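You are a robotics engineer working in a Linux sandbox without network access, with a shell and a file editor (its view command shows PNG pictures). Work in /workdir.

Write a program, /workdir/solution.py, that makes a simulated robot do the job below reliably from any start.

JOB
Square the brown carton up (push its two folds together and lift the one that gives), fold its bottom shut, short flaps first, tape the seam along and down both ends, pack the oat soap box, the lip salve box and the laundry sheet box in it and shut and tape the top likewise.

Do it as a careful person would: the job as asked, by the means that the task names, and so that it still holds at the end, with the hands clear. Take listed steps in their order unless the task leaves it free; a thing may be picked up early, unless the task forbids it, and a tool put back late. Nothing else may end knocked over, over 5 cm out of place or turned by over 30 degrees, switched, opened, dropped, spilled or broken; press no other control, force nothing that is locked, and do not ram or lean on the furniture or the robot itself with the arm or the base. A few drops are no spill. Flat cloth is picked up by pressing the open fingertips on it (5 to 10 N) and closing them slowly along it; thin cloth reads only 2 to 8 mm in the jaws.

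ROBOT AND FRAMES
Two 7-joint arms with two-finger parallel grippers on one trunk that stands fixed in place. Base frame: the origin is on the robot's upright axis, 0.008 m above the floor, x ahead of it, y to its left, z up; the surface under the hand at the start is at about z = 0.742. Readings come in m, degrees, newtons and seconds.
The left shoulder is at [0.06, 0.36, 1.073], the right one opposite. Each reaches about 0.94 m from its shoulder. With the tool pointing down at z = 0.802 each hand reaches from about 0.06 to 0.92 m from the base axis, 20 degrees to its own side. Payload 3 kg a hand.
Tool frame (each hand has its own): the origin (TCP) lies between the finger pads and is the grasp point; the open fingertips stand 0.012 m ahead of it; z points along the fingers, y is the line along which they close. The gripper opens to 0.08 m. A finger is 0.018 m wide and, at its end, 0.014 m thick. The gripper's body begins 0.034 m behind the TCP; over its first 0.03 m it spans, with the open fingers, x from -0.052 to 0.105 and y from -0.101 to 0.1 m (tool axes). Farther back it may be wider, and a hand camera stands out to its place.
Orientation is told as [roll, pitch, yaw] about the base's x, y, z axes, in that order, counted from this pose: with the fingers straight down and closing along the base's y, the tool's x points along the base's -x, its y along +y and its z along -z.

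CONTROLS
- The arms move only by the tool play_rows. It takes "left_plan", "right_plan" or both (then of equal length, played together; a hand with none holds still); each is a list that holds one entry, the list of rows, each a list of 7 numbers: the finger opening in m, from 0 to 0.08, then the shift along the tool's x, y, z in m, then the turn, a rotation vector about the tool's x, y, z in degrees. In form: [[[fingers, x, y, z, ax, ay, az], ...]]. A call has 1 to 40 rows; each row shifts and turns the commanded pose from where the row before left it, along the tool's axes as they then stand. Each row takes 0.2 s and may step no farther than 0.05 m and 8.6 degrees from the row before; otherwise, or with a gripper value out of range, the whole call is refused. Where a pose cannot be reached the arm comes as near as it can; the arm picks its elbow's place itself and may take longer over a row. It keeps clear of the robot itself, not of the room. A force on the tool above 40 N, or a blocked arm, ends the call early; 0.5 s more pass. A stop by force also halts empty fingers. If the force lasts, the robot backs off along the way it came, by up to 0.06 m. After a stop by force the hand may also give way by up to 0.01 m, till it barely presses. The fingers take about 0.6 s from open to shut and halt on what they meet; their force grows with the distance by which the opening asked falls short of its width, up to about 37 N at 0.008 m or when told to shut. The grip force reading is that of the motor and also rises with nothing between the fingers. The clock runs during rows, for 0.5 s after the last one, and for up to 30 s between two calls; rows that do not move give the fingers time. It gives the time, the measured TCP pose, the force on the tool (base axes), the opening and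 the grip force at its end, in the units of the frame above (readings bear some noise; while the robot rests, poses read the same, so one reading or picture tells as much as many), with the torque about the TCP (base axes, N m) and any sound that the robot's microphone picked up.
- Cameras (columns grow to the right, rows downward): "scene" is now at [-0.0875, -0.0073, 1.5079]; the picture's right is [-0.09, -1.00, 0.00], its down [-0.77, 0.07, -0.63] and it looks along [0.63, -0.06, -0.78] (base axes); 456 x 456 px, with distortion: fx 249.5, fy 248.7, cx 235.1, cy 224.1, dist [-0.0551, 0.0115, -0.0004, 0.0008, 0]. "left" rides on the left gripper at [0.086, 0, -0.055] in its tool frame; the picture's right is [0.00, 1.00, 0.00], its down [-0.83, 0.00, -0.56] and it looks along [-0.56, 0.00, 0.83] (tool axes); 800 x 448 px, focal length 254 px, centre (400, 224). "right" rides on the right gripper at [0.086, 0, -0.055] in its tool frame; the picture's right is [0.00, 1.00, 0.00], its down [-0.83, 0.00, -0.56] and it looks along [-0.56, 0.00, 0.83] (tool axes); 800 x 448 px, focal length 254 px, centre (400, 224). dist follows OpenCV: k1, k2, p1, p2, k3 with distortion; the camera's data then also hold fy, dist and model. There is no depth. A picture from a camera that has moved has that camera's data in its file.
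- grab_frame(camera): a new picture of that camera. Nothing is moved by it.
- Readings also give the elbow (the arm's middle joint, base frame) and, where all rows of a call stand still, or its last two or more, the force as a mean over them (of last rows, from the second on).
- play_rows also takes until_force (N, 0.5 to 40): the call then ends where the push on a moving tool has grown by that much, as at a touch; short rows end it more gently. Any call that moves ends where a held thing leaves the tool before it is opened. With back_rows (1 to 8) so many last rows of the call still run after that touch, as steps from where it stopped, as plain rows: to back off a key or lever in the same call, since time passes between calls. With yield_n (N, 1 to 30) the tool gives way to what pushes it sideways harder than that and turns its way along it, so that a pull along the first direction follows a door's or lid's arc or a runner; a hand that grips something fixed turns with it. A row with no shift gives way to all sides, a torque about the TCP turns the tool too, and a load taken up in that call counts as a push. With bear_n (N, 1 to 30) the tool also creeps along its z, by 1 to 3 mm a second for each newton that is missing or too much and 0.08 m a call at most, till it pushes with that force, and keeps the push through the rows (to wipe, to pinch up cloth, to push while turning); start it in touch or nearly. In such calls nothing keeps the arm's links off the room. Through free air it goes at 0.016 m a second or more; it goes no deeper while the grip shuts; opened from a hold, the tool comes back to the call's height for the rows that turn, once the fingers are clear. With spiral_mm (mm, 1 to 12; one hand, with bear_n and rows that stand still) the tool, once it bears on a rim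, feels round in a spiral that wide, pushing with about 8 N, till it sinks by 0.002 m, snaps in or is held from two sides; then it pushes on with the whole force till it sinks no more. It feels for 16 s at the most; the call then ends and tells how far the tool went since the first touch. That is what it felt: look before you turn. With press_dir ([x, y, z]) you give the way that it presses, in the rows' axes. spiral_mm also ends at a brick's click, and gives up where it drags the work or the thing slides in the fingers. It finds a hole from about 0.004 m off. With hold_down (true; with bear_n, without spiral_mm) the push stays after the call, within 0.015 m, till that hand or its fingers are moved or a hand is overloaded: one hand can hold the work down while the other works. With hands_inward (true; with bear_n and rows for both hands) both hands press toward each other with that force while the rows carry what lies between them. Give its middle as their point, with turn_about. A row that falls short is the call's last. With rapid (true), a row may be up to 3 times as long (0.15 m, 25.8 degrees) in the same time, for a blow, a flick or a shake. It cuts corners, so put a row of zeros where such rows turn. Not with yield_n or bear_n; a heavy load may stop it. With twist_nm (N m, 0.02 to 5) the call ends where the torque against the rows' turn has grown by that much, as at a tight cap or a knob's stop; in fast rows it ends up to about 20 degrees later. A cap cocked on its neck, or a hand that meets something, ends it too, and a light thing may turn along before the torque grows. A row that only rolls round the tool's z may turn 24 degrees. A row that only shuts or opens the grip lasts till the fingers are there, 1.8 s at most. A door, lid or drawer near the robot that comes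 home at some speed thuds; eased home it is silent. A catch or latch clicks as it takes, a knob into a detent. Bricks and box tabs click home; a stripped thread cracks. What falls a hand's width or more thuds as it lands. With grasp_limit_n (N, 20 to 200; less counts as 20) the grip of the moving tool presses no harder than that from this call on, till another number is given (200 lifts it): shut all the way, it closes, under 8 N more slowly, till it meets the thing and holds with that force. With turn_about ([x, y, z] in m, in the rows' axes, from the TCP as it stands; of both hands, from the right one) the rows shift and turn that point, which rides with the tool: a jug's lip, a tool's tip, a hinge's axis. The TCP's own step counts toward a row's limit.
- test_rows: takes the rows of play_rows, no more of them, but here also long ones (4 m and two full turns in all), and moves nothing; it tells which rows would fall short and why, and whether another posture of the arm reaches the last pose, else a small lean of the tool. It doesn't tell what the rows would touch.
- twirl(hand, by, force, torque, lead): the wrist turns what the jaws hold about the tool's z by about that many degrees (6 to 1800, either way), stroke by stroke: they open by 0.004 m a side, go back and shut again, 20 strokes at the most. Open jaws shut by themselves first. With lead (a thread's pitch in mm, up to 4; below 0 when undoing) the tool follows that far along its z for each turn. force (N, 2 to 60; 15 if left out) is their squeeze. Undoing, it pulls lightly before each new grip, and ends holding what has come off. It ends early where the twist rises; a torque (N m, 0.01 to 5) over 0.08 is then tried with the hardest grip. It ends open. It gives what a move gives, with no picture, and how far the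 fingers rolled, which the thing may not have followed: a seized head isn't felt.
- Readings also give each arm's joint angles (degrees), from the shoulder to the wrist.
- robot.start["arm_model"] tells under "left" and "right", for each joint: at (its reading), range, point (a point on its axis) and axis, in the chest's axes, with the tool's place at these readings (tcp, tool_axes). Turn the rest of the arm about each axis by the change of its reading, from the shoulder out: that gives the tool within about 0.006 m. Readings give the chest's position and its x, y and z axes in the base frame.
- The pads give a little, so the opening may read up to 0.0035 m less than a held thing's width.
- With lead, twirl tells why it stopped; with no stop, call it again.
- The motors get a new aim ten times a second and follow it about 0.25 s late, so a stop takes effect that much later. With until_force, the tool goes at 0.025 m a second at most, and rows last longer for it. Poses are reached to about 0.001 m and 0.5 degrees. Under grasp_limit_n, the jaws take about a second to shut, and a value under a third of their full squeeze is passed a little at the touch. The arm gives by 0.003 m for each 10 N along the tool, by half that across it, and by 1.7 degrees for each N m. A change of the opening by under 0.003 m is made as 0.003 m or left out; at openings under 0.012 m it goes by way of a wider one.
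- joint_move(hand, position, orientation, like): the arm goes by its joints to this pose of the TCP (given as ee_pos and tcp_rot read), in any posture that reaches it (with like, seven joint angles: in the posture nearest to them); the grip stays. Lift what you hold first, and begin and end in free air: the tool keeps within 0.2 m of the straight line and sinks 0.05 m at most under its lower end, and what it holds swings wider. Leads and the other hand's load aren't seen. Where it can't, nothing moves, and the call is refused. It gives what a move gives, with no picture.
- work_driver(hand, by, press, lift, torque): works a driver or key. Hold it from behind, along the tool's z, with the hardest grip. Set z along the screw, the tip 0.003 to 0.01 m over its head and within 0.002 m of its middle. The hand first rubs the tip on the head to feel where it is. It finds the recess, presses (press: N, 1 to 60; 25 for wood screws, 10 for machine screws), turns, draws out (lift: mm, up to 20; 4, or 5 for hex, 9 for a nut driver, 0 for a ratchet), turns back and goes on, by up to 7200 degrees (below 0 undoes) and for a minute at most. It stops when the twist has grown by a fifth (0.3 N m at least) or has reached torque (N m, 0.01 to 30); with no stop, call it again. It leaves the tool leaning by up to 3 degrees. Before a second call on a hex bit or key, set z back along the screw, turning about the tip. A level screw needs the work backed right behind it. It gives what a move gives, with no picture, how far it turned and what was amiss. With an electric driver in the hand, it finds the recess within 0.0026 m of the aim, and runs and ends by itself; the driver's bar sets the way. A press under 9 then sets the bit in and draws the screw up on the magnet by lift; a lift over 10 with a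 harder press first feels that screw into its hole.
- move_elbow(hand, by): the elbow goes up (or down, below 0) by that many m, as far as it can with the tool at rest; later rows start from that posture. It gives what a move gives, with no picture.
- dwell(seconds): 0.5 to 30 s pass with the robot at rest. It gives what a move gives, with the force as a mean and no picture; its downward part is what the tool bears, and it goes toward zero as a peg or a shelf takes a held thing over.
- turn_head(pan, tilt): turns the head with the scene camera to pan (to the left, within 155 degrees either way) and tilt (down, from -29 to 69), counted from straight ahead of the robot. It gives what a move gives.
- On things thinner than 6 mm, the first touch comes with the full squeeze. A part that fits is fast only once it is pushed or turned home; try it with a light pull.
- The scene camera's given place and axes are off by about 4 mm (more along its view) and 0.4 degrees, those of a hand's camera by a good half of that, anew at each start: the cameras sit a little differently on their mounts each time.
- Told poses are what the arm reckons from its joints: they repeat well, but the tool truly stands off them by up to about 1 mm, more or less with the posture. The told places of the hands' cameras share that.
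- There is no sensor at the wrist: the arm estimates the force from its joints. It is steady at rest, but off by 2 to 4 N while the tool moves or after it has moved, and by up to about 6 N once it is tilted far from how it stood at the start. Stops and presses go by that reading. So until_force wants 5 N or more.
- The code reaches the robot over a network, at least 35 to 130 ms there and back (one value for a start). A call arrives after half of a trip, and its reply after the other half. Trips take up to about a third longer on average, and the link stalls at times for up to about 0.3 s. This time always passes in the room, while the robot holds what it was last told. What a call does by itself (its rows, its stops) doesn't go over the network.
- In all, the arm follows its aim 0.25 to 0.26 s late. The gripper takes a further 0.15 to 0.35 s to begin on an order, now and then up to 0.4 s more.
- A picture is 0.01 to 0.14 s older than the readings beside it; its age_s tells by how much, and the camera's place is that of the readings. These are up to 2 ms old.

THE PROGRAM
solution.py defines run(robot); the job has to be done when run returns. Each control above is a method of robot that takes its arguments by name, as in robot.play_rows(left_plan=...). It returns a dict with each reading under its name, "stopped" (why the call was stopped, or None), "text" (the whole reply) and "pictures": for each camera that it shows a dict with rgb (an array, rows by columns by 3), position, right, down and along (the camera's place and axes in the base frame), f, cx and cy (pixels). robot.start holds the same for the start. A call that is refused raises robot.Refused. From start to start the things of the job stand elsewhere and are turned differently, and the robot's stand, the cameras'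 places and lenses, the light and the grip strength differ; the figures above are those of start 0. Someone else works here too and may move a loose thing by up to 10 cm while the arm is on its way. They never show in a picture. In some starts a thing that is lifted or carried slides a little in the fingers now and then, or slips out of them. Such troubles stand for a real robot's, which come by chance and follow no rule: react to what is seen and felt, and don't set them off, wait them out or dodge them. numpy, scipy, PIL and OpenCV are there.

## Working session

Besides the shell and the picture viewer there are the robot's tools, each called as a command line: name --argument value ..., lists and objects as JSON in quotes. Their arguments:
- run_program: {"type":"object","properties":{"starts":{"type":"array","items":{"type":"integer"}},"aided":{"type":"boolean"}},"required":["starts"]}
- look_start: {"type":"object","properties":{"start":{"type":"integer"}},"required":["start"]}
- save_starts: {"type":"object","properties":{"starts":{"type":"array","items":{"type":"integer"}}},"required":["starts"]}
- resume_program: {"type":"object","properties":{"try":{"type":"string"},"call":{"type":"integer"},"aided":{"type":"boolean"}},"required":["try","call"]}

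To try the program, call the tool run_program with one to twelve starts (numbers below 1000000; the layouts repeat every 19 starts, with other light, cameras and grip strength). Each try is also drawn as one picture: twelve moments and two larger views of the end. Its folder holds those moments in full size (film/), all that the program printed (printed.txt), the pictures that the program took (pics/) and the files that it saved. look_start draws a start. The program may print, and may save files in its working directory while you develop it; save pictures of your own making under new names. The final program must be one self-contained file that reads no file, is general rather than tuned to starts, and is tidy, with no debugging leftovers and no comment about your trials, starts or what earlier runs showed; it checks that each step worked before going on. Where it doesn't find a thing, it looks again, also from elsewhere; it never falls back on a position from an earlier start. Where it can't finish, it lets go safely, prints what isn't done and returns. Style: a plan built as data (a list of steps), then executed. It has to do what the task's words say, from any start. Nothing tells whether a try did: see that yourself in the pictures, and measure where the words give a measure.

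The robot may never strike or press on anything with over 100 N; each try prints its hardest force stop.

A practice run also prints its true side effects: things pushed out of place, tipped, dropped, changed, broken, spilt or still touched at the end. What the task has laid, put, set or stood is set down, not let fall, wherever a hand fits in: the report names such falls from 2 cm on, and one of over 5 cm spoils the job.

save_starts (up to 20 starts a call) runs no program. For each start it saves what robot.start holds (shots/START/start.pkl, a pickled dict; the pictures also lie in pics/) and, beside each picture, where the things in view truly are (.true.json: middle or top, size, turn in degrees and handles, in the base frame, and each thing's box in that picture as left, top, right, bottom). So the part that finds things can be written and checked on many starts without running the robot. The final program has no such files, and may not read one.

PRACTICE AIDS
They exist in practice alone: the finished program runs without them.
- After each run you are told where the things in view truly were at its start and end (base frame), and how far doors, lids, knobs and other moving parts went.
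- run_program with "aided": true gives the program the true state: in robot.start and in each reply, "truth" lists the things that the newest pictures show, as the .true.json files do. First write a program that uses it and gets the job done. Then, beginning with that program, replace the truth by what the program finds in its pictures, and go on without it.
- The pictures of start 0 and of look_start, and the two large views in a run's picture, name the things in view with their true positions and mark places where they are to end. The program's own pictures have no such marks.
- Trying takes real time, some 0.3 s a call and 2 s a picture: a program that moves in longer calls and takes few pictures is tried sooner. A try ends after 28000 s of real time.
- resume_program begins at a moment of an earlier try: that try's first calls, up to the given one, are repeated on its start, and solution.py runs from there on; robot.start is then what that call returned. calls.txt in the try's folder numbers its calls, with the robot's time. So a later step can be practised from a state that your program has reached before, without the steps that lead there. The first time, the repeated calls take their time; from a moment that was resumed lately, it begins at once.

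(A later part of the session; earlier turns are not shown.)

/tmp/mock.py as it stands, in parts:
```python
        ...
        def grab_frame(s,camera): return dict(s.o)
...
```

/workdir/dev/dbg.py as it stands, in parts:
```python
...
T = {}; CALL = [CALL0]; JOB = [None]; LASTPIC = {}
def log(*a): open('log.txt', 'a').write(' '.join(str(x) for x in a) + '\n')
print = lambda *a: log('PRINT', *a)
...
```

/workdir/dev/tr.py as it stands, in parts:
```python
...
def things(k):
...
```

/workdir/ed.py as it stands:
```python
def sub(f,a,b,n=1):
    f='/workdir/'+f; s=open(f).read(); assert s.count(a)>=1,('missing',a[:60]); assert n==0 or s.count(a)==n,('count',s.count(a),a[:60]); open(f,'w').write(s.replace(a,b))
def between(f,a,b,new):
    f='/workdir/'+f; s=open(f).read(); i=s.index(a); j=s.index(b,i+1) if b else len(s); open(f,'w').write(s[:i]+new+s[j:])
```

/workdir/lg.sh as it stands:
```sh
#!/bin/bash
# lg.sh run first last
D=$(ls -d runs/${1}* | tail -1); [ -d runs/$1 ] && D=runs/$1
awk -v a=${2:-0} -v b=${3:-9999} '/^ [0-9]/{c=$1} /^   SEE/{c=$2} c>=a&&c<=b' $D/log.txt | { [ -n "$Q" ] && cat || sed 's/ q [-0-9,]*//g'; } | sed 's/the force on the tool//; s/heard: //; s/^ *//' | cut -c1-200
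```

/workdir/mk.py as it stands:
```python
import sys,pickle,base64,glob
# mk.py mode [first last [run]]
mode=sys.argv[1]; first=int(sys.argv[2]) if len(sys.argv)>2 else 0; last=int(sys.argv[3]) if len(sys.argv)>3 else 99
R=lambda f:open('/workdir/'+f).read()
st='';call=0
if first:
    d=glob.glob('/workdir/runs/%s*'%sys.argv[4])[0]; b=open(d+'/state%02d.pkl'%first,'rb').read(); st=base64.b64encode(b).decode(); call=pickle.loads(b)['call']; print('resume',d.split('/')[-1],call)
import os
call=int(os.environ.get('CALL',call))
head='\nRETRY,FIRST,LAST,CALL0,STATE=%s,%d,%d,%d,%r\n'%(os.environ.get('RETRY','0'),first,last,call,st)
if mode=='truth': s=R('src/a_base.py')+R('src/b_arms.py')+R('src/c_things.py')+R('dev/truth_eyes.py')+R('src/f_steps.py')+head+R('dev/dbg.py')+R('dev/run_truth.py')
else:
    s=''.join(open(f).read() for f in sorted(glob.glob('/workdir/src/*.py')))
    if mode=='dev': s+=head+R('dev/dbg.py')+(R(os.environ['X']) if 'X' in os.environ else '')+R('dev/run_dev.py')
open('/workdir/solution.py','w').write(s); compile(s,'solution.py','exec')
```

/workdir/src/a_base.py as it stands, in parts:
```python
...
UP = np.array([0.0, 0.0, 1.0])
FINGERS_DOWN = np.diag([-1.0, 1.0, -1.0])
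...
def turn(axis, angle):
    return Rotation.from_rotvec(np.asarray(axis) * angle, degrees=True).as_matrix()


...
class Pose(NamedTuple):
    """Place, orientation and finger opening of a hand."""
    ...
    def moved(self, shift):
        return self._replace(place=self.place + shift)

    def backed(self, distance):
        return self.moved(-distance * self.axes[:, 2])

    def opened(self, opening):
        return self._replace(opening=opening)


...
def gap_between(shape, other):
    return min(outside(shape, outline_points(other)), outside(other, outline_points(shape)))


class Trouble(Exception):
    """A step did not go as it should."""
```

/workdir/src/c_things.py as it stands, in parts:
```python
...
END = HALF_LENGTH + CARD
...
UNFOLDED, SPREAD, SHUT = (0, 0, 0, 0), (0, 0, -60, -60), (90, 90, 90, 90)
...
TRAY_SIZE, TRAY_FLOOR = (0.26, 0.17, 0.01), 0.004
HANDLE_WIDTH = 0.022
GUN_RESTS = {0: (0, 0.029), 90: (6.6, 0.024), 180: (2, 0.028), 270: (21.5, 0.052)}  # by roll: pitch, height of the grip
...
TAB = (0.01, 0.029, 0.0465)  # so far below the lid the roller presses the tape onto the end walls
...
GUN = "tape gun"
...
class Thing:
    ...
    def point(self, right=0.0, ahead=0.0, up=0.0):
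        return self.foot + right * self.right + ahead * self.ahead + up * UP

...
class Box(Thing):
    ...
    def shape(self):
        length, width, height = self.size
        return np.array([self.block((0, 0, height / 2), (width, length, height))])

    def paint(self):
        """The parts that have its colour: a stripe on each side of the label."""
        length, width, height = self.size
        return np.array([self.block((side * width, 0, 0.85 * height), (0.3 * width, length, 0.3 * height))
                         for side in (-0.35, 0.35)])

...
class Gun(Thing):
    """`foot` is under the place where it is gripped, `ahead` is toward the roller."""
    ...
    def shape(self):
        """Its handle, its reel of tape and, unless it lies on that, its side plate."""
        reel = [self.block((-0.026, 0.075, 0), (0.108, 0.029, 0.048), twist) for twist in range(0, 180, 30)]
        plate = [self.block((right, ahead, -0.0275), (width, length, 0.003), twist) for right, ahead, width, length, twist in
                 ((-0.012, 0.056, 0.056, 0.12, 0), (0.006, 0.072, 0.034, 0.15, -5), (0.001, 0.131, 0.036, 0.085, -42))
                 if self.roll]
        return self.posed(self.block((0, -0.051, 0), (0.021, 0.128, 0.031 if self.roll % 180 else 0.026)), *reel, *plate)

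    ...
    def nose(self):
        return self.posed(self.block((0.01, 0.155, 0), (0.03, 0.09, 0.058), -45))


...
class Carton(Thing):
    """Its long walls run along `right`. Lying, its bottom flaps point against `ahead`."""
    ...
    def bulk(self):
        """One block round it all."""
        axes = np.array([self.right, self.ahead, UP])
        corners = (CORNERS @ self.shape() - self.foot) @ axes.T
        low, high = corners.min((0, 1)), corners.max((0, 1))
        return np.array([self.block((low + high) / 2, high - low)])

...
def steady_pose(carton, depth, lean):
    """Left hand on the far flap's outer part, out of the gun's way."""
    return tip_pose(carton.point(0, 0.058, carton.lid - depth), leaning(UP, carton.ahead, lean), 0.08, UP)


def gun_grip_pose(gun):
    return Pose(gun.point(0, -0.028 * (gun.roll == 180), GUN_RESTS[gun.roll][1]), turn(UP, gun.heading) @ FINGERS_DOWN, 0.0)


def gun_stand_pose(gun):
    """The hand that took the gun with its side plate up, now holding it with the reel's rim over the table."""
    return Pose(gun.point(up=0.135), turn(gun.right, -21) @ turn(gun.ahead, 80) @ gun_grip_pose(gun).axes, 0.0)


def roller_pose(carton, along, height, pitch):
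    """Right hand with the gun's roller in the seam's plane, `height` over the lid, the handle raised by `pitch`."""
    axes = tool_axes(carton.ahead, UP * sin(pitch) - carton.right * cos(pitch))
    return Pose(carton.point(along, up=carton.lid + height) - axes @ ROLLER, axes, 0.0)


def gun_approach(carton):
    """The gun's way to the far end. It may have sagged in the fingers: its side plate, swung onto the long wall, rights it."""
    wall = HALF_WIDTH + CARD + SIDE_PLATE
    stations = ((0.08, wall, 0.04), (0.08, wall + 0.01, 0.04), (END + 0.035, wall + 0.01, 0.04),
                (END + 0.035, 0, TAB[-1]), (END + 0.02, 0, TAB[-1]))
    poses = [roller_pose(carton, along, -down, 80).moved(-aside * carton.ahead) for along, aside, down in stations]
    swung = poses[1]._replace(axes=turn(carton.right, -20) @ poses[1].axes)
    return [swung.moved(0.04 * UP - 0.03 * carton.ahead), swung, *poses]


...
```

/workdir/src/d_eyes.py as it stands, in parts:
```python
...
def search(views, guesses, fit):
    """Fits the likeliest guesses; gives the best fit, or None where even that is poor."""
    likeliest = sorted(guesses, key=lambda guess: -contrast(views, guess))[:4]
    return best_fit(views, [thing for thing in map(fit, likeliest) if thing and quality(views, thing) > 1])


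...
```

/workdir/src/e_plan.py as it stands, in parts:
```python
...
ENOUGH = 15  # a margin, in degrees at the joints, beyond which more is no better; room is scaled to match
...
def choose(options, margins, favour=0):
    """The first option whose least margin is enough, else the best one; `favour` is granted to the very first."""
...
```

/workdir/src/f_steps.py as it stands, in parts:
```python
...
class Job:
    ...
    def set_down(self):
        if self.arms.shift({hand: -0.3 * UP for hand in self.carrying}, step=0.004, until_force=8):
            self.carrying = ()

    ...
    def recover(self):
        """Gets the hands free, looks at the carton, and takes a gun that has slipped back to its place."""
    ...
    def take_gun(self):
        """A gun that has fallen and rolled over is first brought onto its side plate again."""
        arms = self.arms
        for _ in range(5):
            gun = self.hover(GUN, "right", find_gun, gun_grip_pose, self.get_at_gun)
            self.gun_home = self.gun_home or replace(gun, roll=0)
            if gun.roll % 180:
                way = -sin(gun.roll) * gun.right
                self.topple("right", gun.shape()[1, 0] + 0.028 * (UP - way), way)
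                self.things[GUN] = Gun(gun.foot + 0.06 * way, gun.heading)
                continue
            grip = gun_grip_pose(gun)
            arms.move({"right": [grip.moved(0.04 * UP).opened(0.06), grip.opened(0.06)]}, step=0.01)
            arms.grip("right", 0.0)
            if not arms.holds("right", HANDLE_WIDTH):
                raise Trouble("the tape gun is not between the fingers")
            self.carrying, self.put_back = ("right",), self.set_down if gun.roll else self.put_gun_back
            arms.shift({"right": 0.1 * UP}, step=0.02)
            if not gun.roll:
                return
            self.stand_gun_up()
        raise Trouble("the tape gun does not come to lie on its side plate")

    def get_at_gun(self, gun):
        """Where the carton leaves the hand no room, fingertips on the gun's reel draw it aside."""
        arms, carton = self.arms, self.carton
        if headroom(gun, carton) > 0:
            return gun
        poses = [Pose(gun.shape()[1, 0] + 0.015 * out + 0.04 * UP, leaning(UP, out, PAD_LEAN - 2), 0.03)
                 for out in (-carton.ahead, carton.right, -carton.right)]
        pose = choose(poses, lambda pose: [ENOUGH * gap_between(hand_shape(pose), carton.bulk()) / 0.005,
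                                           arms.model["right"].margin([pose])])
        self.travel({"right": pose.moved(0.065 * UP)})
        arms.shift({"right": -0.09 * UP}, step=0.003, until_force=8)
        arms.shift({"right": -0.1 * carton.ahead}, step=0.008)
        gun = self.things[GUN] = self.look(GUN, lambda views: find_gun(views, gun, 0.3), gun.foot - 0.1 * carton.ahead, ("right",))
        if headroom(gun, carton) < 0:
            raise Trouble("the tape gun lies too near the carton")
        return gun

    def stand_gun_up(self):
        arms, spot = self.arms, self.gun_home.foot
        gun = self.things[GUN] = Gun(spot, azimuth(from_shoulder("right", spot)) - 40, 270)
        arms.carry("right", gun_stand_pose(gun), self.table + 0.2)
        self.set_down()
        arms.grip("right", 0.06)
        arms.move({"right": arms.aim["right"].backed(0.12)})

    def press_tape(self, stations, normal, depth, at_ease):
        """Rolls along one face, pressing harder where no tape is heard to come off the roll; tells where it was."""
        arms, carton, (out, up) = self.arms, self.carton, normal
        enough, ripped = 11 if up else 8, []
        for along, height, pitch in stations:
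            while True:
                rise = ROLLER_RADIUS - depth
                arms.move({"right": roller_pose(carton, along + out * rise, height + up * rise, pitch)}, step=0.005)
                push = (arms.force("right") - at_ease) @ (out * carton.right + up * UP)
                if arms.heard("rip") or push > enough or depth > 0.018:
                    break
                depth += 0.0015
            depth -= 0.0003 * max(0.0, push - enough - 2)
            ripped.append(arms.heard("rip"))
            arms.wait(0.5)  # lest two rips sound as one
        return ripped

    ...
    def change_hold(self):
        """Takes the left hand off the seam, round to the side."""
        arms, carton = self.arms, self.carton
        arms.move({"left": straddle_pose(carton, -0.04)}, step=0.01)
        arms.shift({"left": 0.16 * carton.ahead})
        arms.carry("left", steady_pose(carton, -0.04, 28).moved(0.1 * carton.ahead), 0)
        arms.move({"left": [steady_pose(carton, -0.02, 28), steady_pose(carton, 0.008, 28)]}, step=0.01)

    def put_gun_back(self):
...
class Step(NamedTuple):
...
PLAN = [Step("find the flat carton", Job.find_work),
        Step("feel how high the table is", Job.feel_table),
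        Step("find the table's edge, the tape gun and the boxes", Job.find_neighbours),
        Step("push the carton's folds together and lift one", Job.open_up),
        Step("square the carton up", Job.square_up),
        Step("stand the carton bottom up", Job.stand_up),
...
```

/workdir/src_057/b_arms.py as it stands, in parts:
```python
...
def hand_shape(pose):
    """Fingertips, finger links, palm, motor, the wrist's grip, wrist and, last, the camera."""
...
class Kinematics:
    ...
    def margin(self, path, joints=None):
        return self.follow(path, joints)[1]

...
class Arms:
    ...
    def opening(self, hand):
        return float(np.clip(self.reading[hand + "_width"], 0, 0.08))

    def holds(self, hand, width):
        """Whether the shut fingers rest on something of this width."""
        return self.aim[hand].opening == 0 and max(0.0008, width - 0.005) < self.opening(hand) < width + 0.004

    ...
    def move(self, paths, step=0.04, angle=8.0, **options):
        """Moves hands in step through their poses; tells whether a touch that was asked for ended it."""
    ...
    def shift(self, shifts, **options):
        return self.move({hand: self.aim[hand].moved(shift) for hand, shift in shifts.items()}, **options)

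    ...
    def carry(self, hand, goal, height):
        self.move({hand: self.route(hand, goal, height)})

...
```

```bash
cd /workdir && Q=1 ./lg.sh 063_start57 124 140; grep -n "^131\b\| 131 " runs/063_start57/calls.txt | head -3; echo; Q=1 ./lg.sh 063_start52 478 500
```

```text
124 t270 | l 546,-78,936 F 0,1,17 w69.0 q 63,25,-19,111,-25,38,-95 | r 714,-594,1073 F 2,1,0 w80.0 q -20,27,0,81,0,72,-22
125 t272 | l 546,-78,936 F 0,0,17 w69.0 q 63,25,-19,111,-25,38,-95 | r 714,-594,888 F -1,0,1 w80.0 q -20,37,0,92,0,50,-22
SEE 126 gun r0.16 true (716,-595,742) 2.0 roll 0 err -1,1,1/0.7 q0.83,0.96
127 t276 | l 546,-78,936 F -0,1,17 w69.1 q 63,25,-19,111,-25,38,-95 | r 715,-594,772 F 0,-1,-1 w60.0 q -20,50,0,90,0,41,-23
128 t278 | l 546,-78,936 F 0,1,17 w69.1 q 63,25,-19,111,-25,38,-95 | r 714,-594,772 F -1,-0,0 w22.1 q -20,49,0,90,0,40,-23
129 t280 | l 546,-78,936 F -0,1,17 w69.1 q 63,25,-19,111,-25,38,-95 | r 715,-595,872 F -1,1,-4 w22.1 q -20,39,-0,92,-0,50,-22
130 t284 | l 546,-78,936 F -0,1,17 w69.1 q 63,25,-19,111,-25,38,-95 | r 746,-161,1104 F -1,1,-4 w22.1 q -11,46,19,62,53,97,60
131 t287 | l 546,-78,936 F 0,1,17 w69.1 q 63,25,-19,111,-25,38,-95 | r 787,-112,1065 F 0,2,-5 w22.1 q -5,75,26,30,62,103,68 right hand out of reach, approached as far as the arm can: row 13 (row 13: t
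TROUBLE 8 #131 tape lay_tape the right hand could not reach its pose
PRINT Could not tape the bottom's seam along and down both ends: the right hand could not reach its pose
135 t289 | l 546,-78,936 F 0,2,17 w69.1 q 63,25,-19,111,-25,38,-95 | r 759,-122,1152 F -2,3,-5 w22.1 q -12,55,27,54,65,100,66
136 t290 | l 546,-77,978 F -0,1,-0 w70.1 q 62,21,-18,110,-25,43,-97
137 t292 | l 503,36,978 F -1,-0,2 w70.1 q 60,3,-21,133,-36,36,-92
138 t293 | l 504,36,1074 F 1,-1,2 w70.1 q 60,-5,-19,128,-32,49,-99
139 t296 | l 440,270,1102 F 0,2,1 w70.1 q -1,-30,12,143,7,67,7
140 t297 | l 440,270,1102 F 0,2,1 w80.0 q -1,-30,12,143,7,67,7
131:131 287.0 s play_rows

478 t921 | l 560,13,860 F 1,1,18 w68.7 q 37,25,-6,126,-49,9,-111 | r 767,-23,983 F 4,1,-5 w22.1 q -2,47,21,86,94,63,35
479 t922 | l 560,13,860 F 1,1,18 w68.7 q 37,25,-6,126,-49,9,-111 | r 755,-21,983 F 7,0,-6 w22.1 q -2,46,22,89,96,63,32 rip
480 t924 | l 560,13,860 F 1,1,18 w68.7 q 37,25,-6,126,-49,9,-111 | r 755,-21,983 F 7,0,-6 w22.1 q -2,46,22,89,96,63,32
481 t925 | l 560,13,860 F 1,1,18 w68.7 q 37,25,-6,126,-49,9,-111 | r 755,-22,1000 F 7,0,-7 w22.1 q -3,44,22,89,95,63,33
482 t926 | l 560,13,860 F 1,1,18 w68.7 q 37,25,-6,126,-49,9,-111 | r 754,-22,1000 F 8,-0,-6 w22.1 q -3,44,22,90,96,63,33 rip
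483 t927 | l 560,13,860 F 1,1,18 w68.7 q 37,25,-6,126,-49,9,-111 | r 754,-22,1000 F 8,0,-6 w22.1 q -3,44,22,90,96,63,33
484 t928 | l 560,13,860 F 1,1,18 w68.7 q 37,25,-6,126,-49,9,-111 | r 754,-22,1020 F 6,2,-6 w22.1 q -3,42,22,90,95,62,34 rip
485 t929 | l 560,13,860 F 1,1,18 w68.7 q 37,25,-6,126,-49,9,-111 | r 754,-22,1020 F 7,2,-6 w22.1 q -3,42,22,90,95,62,34
pressed 1,1,1
486 t931 | l 560,13,860 F 1,1,18 w68.7 q 37,25,-6,126,-49,9,-111 | r 748,-19,1040 F 2,0,-6 w22.1 q -3,39,23,92,96,62,37
487 t932 | l 560,13,860 F 2,0,17 w68.7 q 37,25,-6,126,-49,9,-111 | r 734,-17,1038 F 4,-0,1 w22.1 q -4,37,24,95,97,62,35 rip
488 t934 | l 560,13,860 F 1,1,18 w68.7 q 37,25,-6,126,-49,9,-111
489 t935 | l 560,13,860 F 2,1,18 w68.7 q 37,25,-6,126,-49,9,-111 | r 716,-14,1038 F 4,0,1 w22.1 q -4,35,24,99,99,62,33 rip
490 t936 | l 560,13,860 F 1,1,18 w68.7 q 37,25,-6,126,-49,9,-111
491 t937 | l 560,13,860 F 2,1,17 w69.0 q 37,25,-6,126,-49,9,-111 | r 696,-10,1038 F 3,1,2 w22.1 q -5,32,25,103,100,62,31 rip
492 t938 | l 560,13,860 F 1,1,18 w69.0 q 37,25,-6,126,-49,9,-111
pressed 1,1,1
493 t940 | l 560,15,902 F 0,-1,-0 w69.7 q 32,19,0,127,-42,14,-118
494 t941 | l 588,172,902 F 0,-1,1 w69.7 q 12,13,2,139,-37,4,-139
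495 t946 | l 662,162,902 F -2,0,-0 w79.6 q -9,29,24,109,24,46,-105
496 t949 | l 645,64,861 F -1,-1,2 w79.6 q -1,36,25,107,22,37,-98 stopped in row 14 (left hand):  passed its limit at 40 N (the readings are from after the stop); the commanded pose is now the me
TROUBLE 15 #496 tape lay_tape change_hold stopped in row 14 (left hand):  passed its limit at 40 N (the readings are from after the stop); the commanded pose is now the me
PRINT Could not tape the top's seam along and down both ends: stopped in row 14 (left hand):  passed its limit at 40 N (the readings are from after the stop); the commanded pose is now the measured on
500 t951 | r 697,-10,1079 F 3,2,-5 w22.1 q -5,28,26,104,100,62,35
```

```bash
cd /workdir && diff <(sed -n '/def lay_tape/,/def put_gun_back/p' src_057/f_steps.py) <(sed -n '/def lay_tape/,/def put_gun_back/p' src/f_steps.py); diff <(grep -A3 "def steady_pose" src_057/c_things.py) <(grep -A3 "def steady_pose" src/c_things.py); cat > dev/hold.py <<'E'
import sys,glob,re
for a in sys.argv[1:]:
  for d in sorted(glob.glob('/workdir/runs/%s*'%a)):
    L=open(d+'/log.txt').read().split('\n'); out=[]
    P=[i for i,l in enumerate(L) if re.search(r'pressed \d,\d,\d$',l)]
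    for i in P:
        n=L[i+1:i+6]
        if len(n)==5 and re.search(r'\| l \S+ F \S+ w(79|80)',n[2]) and re.search(r'\| l \S+ F \S+ w(69|70)',n[0]):
            m=re.search(r'\| l (\S+) F (\S+)',n[3]); out.append('#%s z%s F%s%s'%(n[3].split()[0],m[1].split(',')[2],m[2],' STOP' if 'stopped' in n[3] else ''))
    print(d[14:],*out,sep=' | ')
E
python3 dev/hold.py 049 057 062 063
```

```text
5,7c5,7
<         before = roller_pose(carton, END + 0.03, -TAB, 80)
<         arms.carry("right", before.moved(0.09 * UP - 0.04 * carton.ahead - 0.02 * carton.right), self.table + carton.lid)
<         arms.move({"right": [before.moved(0.06 * UP), before, roller_pose(carton, END + 0.02, -TAB, 80)]})
---
>         beside, *approach = gun_approach(carton)
>         arms.carry("right", beside, self.table + carton.lid)
>         arms.move({"right": approach}, step=0.015)
9c9
<         ripped = self.press_tape([(END, -down, 80) for down in (TAB, 0.031, 0.012)], (1, 0), 0.005, at_ease)
---
>         ripped = self.press_tape([(END, -down, 80) for down in TAB[::-1]], (1, 0), 0.005, at_ease)
17c17
<         ripped += self.press_tape([(-END, -down, 23) for down in (0.01, 0.03, TAB)], (-1, 0), 0.002, arms.force("right"))
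---
>         ripped += self.press_tape([(-END, -down, 23) for down in TAB], (-1, 0), 0.002, arms.force("right"))
19c19
<             arms.move({"right": roller_pose(carton, -END - 0.01, -TAB, pitch)}, step=0.01)
---
>             arms.move({"right": roller_pose(carton, -END - 0.01, -TAB[-1], pitch)}, step=0.01)
22c22
<         arms.shift({"right": -0.05 * carton.right}, step=0.01)
---
>         arms.shift({"right": -0.04 * carton.right}, step=0.01)
049_start51
049_start53
049_start54 | #146 z948 F1,-1,8
049_start55 | #155 z942 F3,-0,9 | #364 z868 F-2,1,10
049_start66 | #160 z944 F-2,-1,7
057_start50 | #179 z938 F-5,-2,12 | #283 z938 F-6,1,12 | #386 z938 F-4,-2,9 | #468 z938 F-3,-2,10 | #759 z864 F-3,1,11 | #859 z864 F-7,0,11 | #963 z864 F-6,2,11 | #1056 z864 F-8,-1,13
057_start51 | #145 z944 F-0,0,11 | #438 z871 F-2,3,10
057_start52 | #158 z935 F-5,-1,14
057_start53 | #140 z951 F-2,-1,8 | #233 z951 F-2,2,7
057_start54 | #144 z948 F-0,-0,11 | #434 z874 F-0,-1,10
057_start56 | #166 z938 F-5,1,11
062_start50 | #786 z864 F-4,-2,12
063_start52 | #208 z935 F-8,-2,15 | #496 z861 F-1,-1,2 STOP | #552 z860 F-1,-1,4 STOP | #608 z860 F-4,0,16
063_start53 | #199 z951 F-4,-0,9 | #461 z877 F-1,0,0 STOP | #516 z877 F-3,2,10
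063_start54 | #150 z948 F-0,0,11 | #411 z874 F-3,2,10
063_start56 | #172 z938 F-2,-1,12 | #396 z864 F-5,2,12
063_start57 | #201 z936 F-1,-2,12
063_start58 | #288 z953 F-2,3,12 | #548 z879 F-2,4,10
```

```bash
cd /workdir && ./lg.sh 063_start52 466 478; ./lg.sh 063_start52 500 530 | grep SEE | head -8; cat dev/crop.py | head -30
```

```text
SEE 467 carton r0 true (634,1,741) 80.1 upr c91.7 f88,88,47,47 err -0,0,0/-0.1 c1 f-3,1,2,1 q0.78,0.85
468 t901 | l 560,13,860 F 2,1,16 w68.7
SEE 470 carton r0.05 true (633,1,741) 80.1 upr c91.7 f90,90,90,90 err 0,0,0/-0.2 c-0 f0,0,-0,-0 q0.91,0.95
471 t902 | l 560,13,860 F 1,0,18 w68.7 | r 586,-470,1011 F 1,-1,-0 w79.9
472 t904 | l 560,13,860 F 0,1,19 w68.7 | r 586,-471,886 F 3,0,0 w79.9
SEE 473 gun r0.16 true (586,-469,741) -11.0 roll 0 err 2,-1,0/-0.1 q0.81,0.97
474 t908 | l 560,13,860 F 1,1,18 w68.7 | r 588,-470,770 F 2,-1,0 w59.8
475 t909 | l 560,13,860 F 1,1,18 w68.7 | r 587,-470,770 F 1,-1,-0 w22.1
476 t912 | l 560,13,860 F 1,1,18 w68.7 | r 588,-470,870 F 2,-0,-5 w22.1
477 t916 | l 560,13,860 F 1,1,18 w68.7 | r 688,-160,1029 F 3,0,-5 w22.1
478 t921 | l 560,13,860 F 1,1,18 w68.7 | r 767,-23,983 F 4,1,-5 w22.1
SEE 517 carton r0.25 true (633,1,741) 80.0 upr c91.7 f90,90,90,90 err 0,0,0/-0.1 c0 f0,0,-0,-0 q0.91,0.99
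SEE 517 carton r0.25 true (633,1,741) 80.0 upr c91.7 f90,90,90,90 err -0,1,0/0.0 c0 f-5,-1,-0,-46 q0.88,0.77
SEE 523 carton r0 true (633,1,741) 80.0 upr c91.7 f90,90,90,90 err 0,0,0/-0.1 c0 f0,0,-0,-0 q0.90,0.98
SEE 526 carton r0.05 true (633,1,741) 80.0 upr c91.7 f90,90,90,90 err 1,0,0/-0.1 c-0 f0,0,-0,-0 q0.91,0.98
SEE 529 gun r0.16 true (587,-470,741) -11.0 roll 0 err 1,1,0/0.3 q0.80,0.95
# crop.py run:call:x,y,z:half ... -> m.png ; crop round a 3D point (mm), half size in mm
exec(open('dev/see.py').read())
ims=[]
for a in sys.argv[1:]:
    r,c,p,h=a.split(':'); d=glob.glob('runs/%s*'%r)[0]; P=load(picfile(d,int(c))); v=View(P,np.zeros((0,4,3))); p=np.array(eval(p))/1000
    u=v.project(p); s=v.focal[0]*float(h)/1000/v.depth(p)
    M=np.array([[200/s,0,200-u[0]*200/s],[0,200/s,200-u[1]*200/s]]); ims.append(cv2.warpAffine(P['rgb'][...,::-1],M,(400,400),flags=cv2.INTER_CUBIC))
n=min(4,len(ims)); ims+=[0*ims[0]]*(-len(ims)%n); cv2.imwrite('m.png',np.vstack([np.hstack(ims[i:i+n]) for i in range(0,len(ims),n)]))
```

```bash
cd /workdir && python3 - <<'E'
from ed import *
sub('src/c_things.py','''    stations = ((0.08, wall, 0.04), (0.08, wall + 0.01, 0.04), (END + 0.035, wall + 0.01, 0.04),
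                (END + 0.035, 0, TAB[-1]), (END + 0.02, 0, TAB[-1]))''','''    stations = ((0.08, wall, 0.04), (0.08, wall + 0.01, 0.04), (0.08, wall + 0.01, -0.035),
                (END + 0.03, 0, -0.03), (END + 0.03, 0, TAB[-1]), (END + 0.02, 0, TAB[-1]))''')
sub('src/f_steps.py','''        arms.move({"left": [steady_pose(carton, -0.02, 28), steady_pose(carton, 0.008, 28)]}, step=0.01)
''','''        arms.move({"left": steady_pose(carton, -0.015, 28)}, step=0.01)
        arms.move({"left": steady_pose(carton, 0.007, 28)}, step=0.003)
''')
E
./lg.sh 063_start57 232 390 | sed 's/| l [-0-9,]* F [-0-9,]* w[0-9.]* //' | cut -c1-130
```

```text
232 t470 | r 372,-263,1034 F -2,4,-4 w22.1
233 t471 | r 371,-263,1151 F -2,4,-4 w22.1
234 t473 | l 566,-59,977 F 1,2,-1 w80.0
235 t474 | l 523,53,977 F 3,-1,-1 w80.0
236 t475 | l 523,54,1074 F 1,1,-2 w80.0
237 t478 | l 440,270,1102 F 3,-0,1 w80.0
238 t483 | r 719,-594,821 F 1,0,3 w0.0 stopped in row 22 (right hand): the held thing left the tool; the commanded pose is now the
TROUBLE 8 #238 tape put_gun_back lay_gun_down carry stopped in row 22 (right hand): the held thing left the tool; the commanded po
PRINT Could not tape the bottom's seam along and down both ends: stopped in row 22 (right hand): the held thing left the tool; the
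242 t484 | r 718,-594,821 F 1,1,2 w15.0
243 t486 | r 719,-595,852 F 2,-1,-0 w15.0
244 t488 | r 718,-594,1073 F 1,1,1 w15.0
245 t490 | r 440,-500,1102 F -1,-0,2 w15.0
246 t492 | r 440,-500,1102 F 1,1,0 w79.8
247 t493 | l 440,270,1103 F 0,-1,1 w80.0
248 t496 | r 611,-248,1187 F -2,-2,1 w79.8
249 t498 | l 520,-0,1188 F 1,2,-1 w80.0
SEE 251 carton r0.25 true (588,-118,742) 110.2 inv c88.1 f90,90,90,90 err -1,0,1/0.4 c0 f0,0,-0,-0 q0.83,0.92
SEE 251 carton r0.25 true (588,-118,742) 110.2 inv c88.1 f90,90,90,90 err -0,1,1/0.3 c-0 f-3,-2,-47,-45 q0.79,0.78
252 t502 | l 440,270,1103 F 0,0,1 w80.0
253 t504 | r 717,-595,1073 F -0,2,1 w79.8
254 t506 | r 717,-595,888 F -0,0,-1 w79.8
SEE 255 gun r0.16 true (716,-622,742) 12.0 roll 90 err -1,-1,1/-1.3 q0.89,0.92
256 t509 | r 717,-594,1072 F 0,-0,-1 w79.8
257 t510 | r 715,-623,1073 F -0,1,-1 w79.8
258 t512 | r 715,-623,881 F -1,-1,3 w79.8
SEE 259 gun r0.16 true (716,-622,742) 12.0 roll 90 err 1,-0,1/-1.2 q0.90,0.82
260 t515 | r 715,-623,1073 F -0,-2,-0 w79.8
261 t516 | r 726,-650,1073 F -1,0,1 w79.8
262 t518 | r 800,-683,829 F -2,-2,0 w0.0
263 t522 | r 780,-581,863 F 2,-0,1 w0.0
264 t523 | r 747,-571,1072 F 1,1,0 w0.0
265 t525 | r 705,-564,1073 F 1,-1,0 w0.0
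266 t526 | r 705,-564,887 F -1,1,-0 w80.0
SEE 267 gun r0.16 true (703,-579,742) 32.0 roll 90 err 1,1,1/-0.6 q0.92,0.84
268 t529 | r 705,-564,1073 F -0,1,-1 w80.0
269 t530 | r 704,-579,1073 F -1,-0,0 w80.0
270 t532 | r 705,-579,882 F 2,0,1 w80.0
SEE 271 gun r0.16 true (703,-579,742) 32.0 roll 90 err 8,5,1/-0.9 q0.87,0.92
272 t535 | r 704,-579,1072 F -0,0,1 w80.0
273 t536 | r 711,-575,1073 F -1,-2,1 w80.0
274 t537 | r 711,-575,882 F 0,-1,0 w80.0
SEE 275 gun r0.16 true (703,-579,742) 32.0 roll 90 err 9,5,1/-0.9 q0.87,0.89
276 t540 | r 711,-575,1073 F -1,-3,-0 w80.0
277 t542 | r 745,-580,1073 F -1,-0,1 w80.0
278 t545 | r 813,-602,830 F -1,-1,-0 w0.0
279 t548 | r 758,-513,863 F -0,-2,-1 w0.0
280 t551 | r 758,-512,1072 F 0,2,1 w0.0
281 t552 | r 681,-523,1072 F -1,-1,-0 w0.0
282 t554 | r 682,-523,887 F -1,0,-0 w79.5
SEE 283 gun r0.16 true (679,-545,742) 51.0 roll 90 err 0,1,1/-0.7 q0.93,0.84
284 t557 | r 681,-523,1072 F 1,-1,0 w79.5
285 t558 | r 680,-545,1073 F 1,2,0 w79.5
286 t560 | r 680,-545,882 F -1,0,0 w79.5
SEE 287 gun r0.16 true (679,-545,742) 51.0 roll 90 err 0,0,1/-0.9 q0.92,0.86
288 t562 | r 679,-545,1073 F -0,-1,-0 w79.5
289 t564 | r 759,-533,1073 F -1,1,-0 w79.5
290 t566 | r 782,-538,829 F -2,1,1 w0.0
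291 t570 | r 703,-471,863 F -1,-1,-1 w0.0
292 t572 | r 702,-472,1072 F -2,1,-1 w0.0
293 t574 | r 633,-506,1073 F -1,0,0 w0.0
294 t576 | r 634,-507,886 F 2,0,-1 w79.8
SEE 295 gun r0.16 true (644,-521,742) 70.0 roll 90 err -0,1,1/-0.1 q0.92,0.86
296 t579 | r 633,-507,1073 F -0,-2,1 w79.8
297 t580 | r 644,-521,1072 F -0,-1,1 w79.8
298 t582 | r 644,-521,882 F 0,-1,2 w79.8
SEE 299 gun r0.16 true (644,-521,742) 70.0 roll 90 err 0,1,1/-0.5 q0.90,0.87
300 t584 | r 644,-521,1073 F -2,-2,-2 w79.8
301 t587 | r 740,-479,1072 F -3,-0,0 w79.8
302 t589 | r 740,-480,829 F -1,0,-0 w0.0
303 t593 | r 642,-443,863 F 1,0,0 w0.0
304 t594 | r 642,-443,1072 F -0,1,1 w0.0
305 t597 | r 588,-500,1072 F 0,3,0 w0.0
306 t599 | r 588,-500,887 F -1,1,-1 w80.0
SEE 307 gun r0.16 true (606,-510,742) 89.0 roll 90 err 1,1,1/-1.4 q0.91,0.84
308 t602 | r 588,-500,1072 F 0,-1,1 w80.0
309 t603 | r 607,-509,1072 F 1,-2,2 w80.0
310 t604 | r 608,-509,881 F -2,-1,-0 w80.0
SEE 311 gun r0.16 true (606,-510,742) 89.0 roll 90 err 1,1,1/-1.2 q0.91,0.84
312 t607 | r 607,-509,1072 F 0,-2,1 w80.0
313 t610 | r 685,-441,1072 F -1,0,2 w80.0
314 t612 | r 685,-440,830 F 0,0,2 w0.0
315 t616 | r 581,-436,863 F 1,-1,-0 w0.0
PRINT Could not tape the bottom's seam along and down both ends: the tape gun does not come to lie on its side plate
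316 t617 | r 581,-436,862 F 0,-2,-1 w15.0
317 t618 | r 581,-436,892 F 1,-2,0 w15.0
318 t620 | r 581,-436,1072 F -0,-1,0 w15.0
319 t621 | r 440,-501,1102 F -1,-2,-1 w15.0
320 t623 | r 440,-500,1102 F -1,-3,-0 w80.0
321 t624 | l 440,270,1102 F 1,1,1 w80.0
322 t627 | r 610,-249,1187 F 0,0,0 w80.0
323 t629 | l 520,-2,1187 F -0,2,-1 w80.0
SEE 325 carton r0.25 true (588,-118,742) 110.2 inv c88.1 f90,90,90,90 err -1,0,1/0.4 c0 f0,0,-0,-0 q0.82,0.92
326 t631 | l 440,270,1103 F 1,2,-0 w80.0
327 t634 | r 548,-506,1072 F 0,1,1 w80.0
328 t636 | r 547,-507,887 F 0,-1,1 w80.0
SEE 329 gun r0.16 true (583,-508,742) 99.0 roll 90 err 1,3,1/-2.6 q0.87,0.78
330 t639 | r 547,-507,1073 F 2,-2,-0 w80.0
331 t640 | r 585,-505,1073 F -0,1,2 w80.0
332 t642 | r 585,-505,882 F 0,1,-0 w80.0
SEE 333 gun r0.16 true (583,-508,742) 99.0 roll 90 err -0,1,1/-0.5 q0.92,0.84
334 t644 | r 585,-505,1073 F -0,-0,1 w80.0
335 t648 | r 647,-424,1073 F -1,-0,0 w80.0
336 t650 | r 647,-424,830 F -0,-1,-0 w0.0
337 t653 | r 544,-440,863 F 2,0,-1 w0.0
338 t655 | r 543,-440,1072 F 2,-1,0 w0.0
339 t658 | r 524,-514,1073 F 2,1,-1 w0.0
340 t660 | r 524,-516,887 F -1,-0,2 w79.5
SEE 341 gun r0.16 true (538,-517,742) 119.0 roll 90 err NONE 
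342 t663 | r 524,-515,1074 F -2,-0,2 w79.5
343 t665 | r 547,-649,1094 F -1,-1,0 w79.5
SEE 344 gun r0.6 true (538,-517,742) 119.0 roll 90 err NONE 
345 t668 | r 466,-640,1140 F 2,0,1 w79.5
SEE 346 gun r0.6 true (538,-517,742) 119.0 roll 90 err NONE 
347 t672 | r 610,-618,1073 F -0,-2,0 w79.5
348 t673 | r 610,-617,1068 F -2,-1,0 w79.5
SEE 349 gun r0.6 true (538,-517,742) 119.0 roll 90 err -3,1,1/0.9 q0.85,0.81
350 t675 | r 610,-618,1073 F 2,2,-0 w79.5
351 t677 | r 535,-516,1073 F 1,-1,0 w79.5
352 t679 | r 534,-516,882 F 2,1,0 w79.5
SEE 353 gun r0.16 true (538,-517,742) 119.0 roll 90 err NONE 
354 t682 | r 535,-516,1073 F -0,1,-0 w79.5
355 t684 | r 559,-649,1094 F 2,1,1 w79.5
SEE 356 gun r0.6 true (538,-517,742) 119.0 roll 90 err NONE 
357 t687 | r 477,-640,1140 F 2,-2,1 w79.5
SEE 358 gun r0.6 true (538,-517,742) 119.0 roll 90 err NONE 
359 t691 | r 622,-619,1073 F -1,1,0 w79.5
360 t692 | r 622,-619,1068 F -0,1,1 w79.5
SEE 361 gun r0.6 true (538,-517,742) 119.0 roll 90 err -2,2,1/0.0 q0.83,0.82
362 t694 | r 621,-619,1073 F -0,0,-1 w79.5
363 t696 | r 535,-516,1072 F -1,0,-0 w79.5
364 t698 | r 535,-515,882 F 1,-1,1 w79.5
365 t700 | r 536,-516,1072 F 1,-1,2 w79.5
366 t704 | r 567,-416,1072 F -2,0,1 w79.5
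367 t706 | r 567,-416,828 F -0,1,3 w0.0
368 t710 | r 475,-467,862 F 1,-1,2 w0.0
369 t711 | r 475,-467,1071 F 0,0,0 w0.0 thud, thud, thud
370 t715 | r 483,-544,1072 F -2,0,0 w0.0
371 t717 | r 483,-544,886 F 1,-2,3 w79.5
SEE 372 gun r0.16 true (538,-517,742) 119.0 roll 90 err NONE 
373 t719 | r 483,-544,1072 F -1,0,-0 w79.5
374 t721 | r 507,-678,1094 F 0,-1,0 w79.5
SEE 375 gun r0.6 true (538,-517,742) 119.0 roll 90 err NONE 
376 t724 | r 425,-669,1139 F 2,-1,-0 w79.5
SEE 377 gun r0.6 true (538,-517,742) 119.0 roll 90 err NONE 
378 t727 | r 570,-646,1072 F -2,1,3 w79.5
379 t728 | r 570,-647,1067 F -1,-1,2 w79.5
SEE 380 gun r0.6 true (538,-517,742) 119.0 roll 90 err NONE 
381 t730 | r 570,-647,1072 F -0,1,1 w79.5
382 t733 | r 737,-266,1171 F -0,1,-0 w79.5
SEE 383 gun r0.6 true (538,-517,742) 119.0 roll 90 err NONE 
PRINT Could not tape the bottom's seam along and down both ends: the tape gun is not to be seen
384 t735 | r 737,-267,1170 F -1,-1,-0 w79.5
385 t736 | r 736,-269,1200 F -0,-0,2 w79.5
386 t739 | r 440,-501,1101 F 2,1,1 w79.5
387 t740 | l 441,270,1103 F 0,0,3 w80.0
PRINT Not done: tape the bottom's seam along and down both ends; turn the carton over; pack the oat soap box; pack the lip salve b
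END t740
```

```bash
cd /workdir && python3 - <<'E'
from ed import *
between('src/c_things.py','def gun_grip_pose','def roller_pose','''def gun_grip_pose(gun):
    """At its handle; where it stands on an edge, at the top of its reel."""
    handle = gun.point(0, -0.028 * (gun.roll == 180), GUN_RESTS[gun.roll][1])
    return Pose(gun.hub() + 0.04 * UP if gun.roll % 180 else handle, turn(UP, gun.heading) @ FINGERS_DOWN, 0.0)


def gun_turn_pose(gun):
    """Holds a fallen gun so that, set down and let go, it comes to rest a quarter turn nearer to its side plate."""
    ahead, pitch, roll = {90: (0.075, 0, -52), 180: (0, -21, 80), 270: (0.075, 0, 52)}[gun.roll]
    return Pose(gun.point(0, ahead, 0.135), turn(gun.right, pitch) @ turn(gun.ahead, roll) @ gun_grip_pose(gun).axes, 0.0)


''')
sub('src/c_things.py','''    def paint(self):
        hub = [''','''    def hub(self):
        return self.shape()[1, 0]

    def paint(self):
        hub = [''')
sub('src/c_things.py','HANDLE_WIDTH = 0.022','HANDLE_WIDTH, REEL_WIDTH = 0.022, 0.051')
between('src/f_steps.py','''            if gun.roll % 180:
                way''','''        raise Trouble("the tape gun does not come''','''            grip, width = gun_grip_pose(gun), REEL_WIDTH if gun.roll % 180 else HANDLE_WIDTH
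            grip = grip.opened(min(0.08, width + 0.038))
            arms.move({"right": [grip.moved(0.04 * UP), grip]}, step=0.01)
            arms.grip("right", 0.0)
            if not arms.holds("right", width):
                raise Trouble("the tape gun is not between the fingers")
            self.carrying, self.put_back = ("right",), self.set_down if gun.roll else self.put_gun_back
            arms.shift({"right": 0.1 * UP}, step=0.02)
            if not gun.roll:
                return
            self.turn_gun(gun.roll)
''')
between('src/f_steps.py','    def stand_gun_up','    def press_tape','''    def turn_gun(self, roll):
        arms, home = self.arms, self.gun_home

        def margins(gun):
            low = gun_turn_pose(gun).moved(-0.04 * UP)
            yield ENOUGH * min(gap_between(shape, self.carton.bulk()) for shape in (hand_shape(low.backed(0.05)), gun.nose())) / 0.03
            yield arms.model["right"].margin([low.moved(0.1 * UP), low, low.backed(0.1)])

        gun = choose([Gun(home.foot, home.heading + change, roll) for change in sorted(range(-80, 81, 20), key=abs)], margins)
        self.things[GUN] = replace(gun, roll=270 if roll == 180 else 0)
        arms.carry("right", gun_turn_pose(gun), self.table + 0.2)
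        self.set_down()
        arms.grip("right", min(0.08, arms.opening("right") + 0.038))
        arms.move({"right": arms.aim["right"].backed(0.1)}, step=0.02)

''')
sub('src/f_steps.py','gun.shape()[1, 0] + 0.015','gun.hub() + 0.015')
E
cat dev/x5.py; cat dev/x6.py; grep -n "topple" src/*.py; grep -n "STEP" runs/063_start57/log.txt
```

```text
def _g(tag):
    g = T['red tape gun']; log('NOTE', tag, 'gun', g['centre'], g['yaw'], g['tilt'], g['handles'])
def _x(self):
    arms = self.arms
    for share in (0.3, 0.45, 0.6, 0.1, 0.75, 0.9):
        self.hold_flaps(); self.take_gun(); carton = self.carton
        track = [arms.aim['right']]
        for p in arms.route("right", roller_pose(carton, END + 0.03, -TAB, 80), carton.foot[2] + carton.lid + 0.21):
            track += subdivide(track[-1], p, steps_between(track[-1], p, 0.04, 8))
        n = int(share * (len(track) - 1))
        arms.move({'right': track[:n + 1]}); arms.grip('right', 0.05); arms.wait(1); arms.grip('right', 0)
        log("NOTE dropped", share)
        try: self.recover()
        except Trouble as e: log('TROUBLE', e); self.recover()
        arms.robot.grab_frame(camera='scene'); _g('after')
PLAN[8] = Step('x', _x)
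def _x(self):
    arms = self.arms; self.place_for(packing); self.spread_long_flaps()
    for name in BOXES:
        for share in (0.15, 0.3, 0.45, 0.6):
            try:
                box = self.take_box('left', name); carton = self.carton
            except Trouble as e: log('TROUBLE', e); self.let_go(); break
            goal, _ = easiest_grip(arms.model['left'], replace(box, foot=carton.point(up=0.2), heading=carton.heading))
            track = [arms.aim['left']]
            for p in arms.route('left', goal, self.table + 0.25): track += subdivide(track[-1], p, steps_between(track[-1], p, 0.04, 8))
            arms.move({'left': track[:int(share * (len(track) - 1)) + 1]}); arms.grip('left', 0.08); arms.wait(1); arms.grip('left', 0)
            log('NOTE dropped', name, share); self.let_go(); self.eyes.views('left'); g = T[name]; log('NOTE', g['centre'], g['yaw'], g['tilt'], g['foot_top_z'])
PLAN[10] = Step('x', _x)
src/f_steps.py:84:    def topple(self, hand, point, way):
src/f_steps.py:379:            self.topple(hand, box.point(up=height - 0.002) - width / 2 * way, way)
1:STEP 0 find the flat carton call 0 t0
6:STEP 1 feel how high the table is call 5 t5
13:STEP 2 find the table's edge, the tape gun and the boxes call 12 t15
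19:STEP 3 push the carton's folds together and lift one call 12 t15
52:STEP 4 square the carton up call 44 t83
71:STEP 5 stand the carton bottom up call 61 t132
87:STEP 6 fold the bottom's short flaps call 76 t158
101:STEP 7 fold the bottom's long flaps call 89 t194
115:STEP 8 tape the bottom's seam along and down both ends call 103 t224
165:STEP 8 tape the bottom's seam along and down both ends call 155 t329
```

```bash
cd /workdir && export OMP_NUM_THREADS=1 && cat > dev/x7.py <<'E'
def _g(tag):
    JOB[0].arms.robot.grab_frame(camera='right'); g = T['red tape gun']; log('NOTE', tag, 'gun', g['centre'], g['yaw'], g['tilt'], g['_call'])
def _rec(self):
    for _ in range(3):
        try: self.recover(); break
        except Trouble as e: log('TROUBLE', CALL[0], e)
    _g('after')
def _x(self):
    arms = self.arms
    self.carton = Carton(np.array([0.588, -0.118, 0.742]), 110.2, 'inverted', 88, SHUT); self.gun_home = self.things[GUN]
    _rec(self)
    for dx, dy, dz, yaw, pitch, roll in ((-0.05, 0.1, 0.13, 20, -20, 80), (0, 0.1, 0.14, 30, 0, -80), (-0.03, 0.2, 0.16, 10, -70, 30), (-0.1, 0.28, 0.03, 20, 0, 0)):
        self.take_gun(); g = self.gun_home; p = gun_grip_pose(g)
        try: arms.carry('right', Pose(p.place + [dx, dy, dz], turn(UP, yaw) @ turn(g.right, pitch) @ turn(g.ahead, roll) @ p.axes, 0.0), self.table + 0.2)
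        except Trouble as e: log('NOTE', e)
        arms.grip('right', 0.07); arms.move({'right': arms.aim['right'].backed(0.08)}); arms.grip('right', 0); _g('dropped')
        _rec(self)
PLAN[8] = Step('x', _x)
E
X=dev/x7.py CALL=238 python3 mk.py dev 8 8 063_start57
```

```text
resume 063_start57 103
```

resume_program --try "063_start57" --call 238 --aided true

```text
start 57: the program ran to its end; ended at 591 s after 60 calls; force stops 0; side effects: tape gun is still touched; picture: runs/064_start57/film.png
truly, at the start (base frame, m): brown carton middle [0.635, -0.165, 0.744], turned -86.0 degrees; oat soap box middle [0.562, 0.257, 0.762], turned -156.0 degrees; brown carton inside top [0.59, -0.168, 0.821], turned -86.0 degrees; lip salve box middle [0.592, 0.178, 0.757], turned -165.0 degrees; laundry sheet box middle [0.619, 0.103, 0.761], turned -158.0 degrees; toiletries tray middle [0.59, 0.182, 0.747], turned -160.0 degrees; brown carton back bottom flap middle [0.558, -0.321, 0.753], turned to 0.0 degrees (shut 90.0, open 0.0); brown carton front bottom flap middle [0.546, -0.171, 0.744], turned to 0.0 degrees (shut 90.0, open 0.0); brown carton left bottom flap middle [0.548, -0.136, 0.751], turned to 0.0 degrees (shut 90.0, open 0.0); orange t-shirt middle [0.924, 0.31, 0.778], its own corners (two of the hem, then the upper outer ends) [[0.937, 0.232, 0.748], [0.922, 0.303, 0.748], [1.017, 0.369, 0.747], [0.854, 0.248, 0.747]], the middle of its top edge [0.939, 0.396, 0.751], 21% lying open; brown carton back wall middle [0.646, -0.314, 0.753], turned to 178.0 degrees (shut 90.0, open 0.0); washing tub middle [0.934, 0.308, 0.777], turned -84.0 degrees; brown carton left wall middle [0.632, -0.13, 0.751], turned to 2.0 degrees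 (shut 90.0, open 0.0); brown carton back top flap middle [0.735, -0.307, 0.753], turned to 0.0 degrees (shut 90.0, open 0.0); brown carton left top flap middle [0.717, -0.123, 0.751], turned to 0.0 degrees (shut 90.0, open 0.0); brown carton front top flap middle [0.724, -0.158, 0.744], turned to 0.0 degrees (shut 90.0, open 0.0)
truly, at the end (base frame, m): brown carton middle [0.612, -0.19, 0.869], turned 20.0 degrees; oat soap box middle [0.562, 0.257, 0.762], turned -156.0 degrees; brown carton inside top [0.586, -0.118, 0.913], turned 20.0 degrees; lip salve box middle [0.592, 0.178, 0.757], turned -165.0 degrees; laundry sheet box middle [0.619, 0.103, 0.761], turned -158.0 degrees; red tape gun middle [0.704, -0.475, 0.871], turned 25.0 degrees; brown carton front top flap middle [0.612, -0.19, 0.78], turned to 1.4 degrees (shut 90.0, open 0.0); brown carton front bottom flap middle [0.599, -0.155, 0.919], turned to 90.3 degrees (shut 90.0, open 0.0); brown carton left bottom flap middle [0.519, -0.144, 0.916], turned to 90.0 degrees (shut 90.0, open 0.0); brown carton left wall middle [0.483, -0.156, 0.869], turned to 88.1 degrees (shut 90.0, open 0.0); toiletries tray middle [0.59, 0.182, 0.747], turned -160.0 degrees; brown carton left top flap middle [0.483, -0.156, 0.784], turned to 0.1 degrees (shut 90.0, open 0.0); brown carton back wall middle [0.564, -0.045, 0.869], turned to 91.9 degrees (shut 90.0, open 0.0); brown carton right wall middle [0.693, -0.079, 0.869], turned to 88.1 degrees (shut 90.0, open 0.0); brown carton back bottom flap middle [0.577, -0.08, 0.919], turned to 90.3 degrees (shut 90.0, open 0.0); brown carton right top flap middle [0.693, -0.079, 0.784], turned to 0.0 degrees (shut 90.0, open 0.0)
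truly, parts that move: brown carton back bottom flap turns from 90 (shut) to 0 (open) degrees: 0 at the start, -0.8 to 90.3 on the way, 90.3 at the end; brown carton front bottom flap turns from 90 (shut) to 0 (open) degrees: 0 at the start, -0.5 to 90.3 on the way, 90.3 at the end; brown carton left bottom flap turns from 90 (shut) to 0 (open) degrees: 0 at the start, 0 to 144.2 on the way, 90 at the end; brown carton back wall turns from 90 (shut) to 0 (open) degrees: 178 at the start, 46.3 to 178 on the way, 91.9 at the end; brown carton left wall turns from 90 (shut) to 0 (open) degrees: 2 at the start, 2 to 133.7 on the way, 88.1 at the end; brown carton back top flap turns from 90 (shut) to 0 (open) degrees: 0 at the start, 0 to 2.2 on the way, 0.6 at the end; brown carton left top flap turns from 90 (shut) to 0 (open) degrees: 0 at the start, 0 to 0.1 on the way, 0.1 at the end; brown carton front top flap turns from 90 (shut) to 0 (open) degrees: 0 at the start, -0.1 to 2.2 on the way, 1.4 at the end
```

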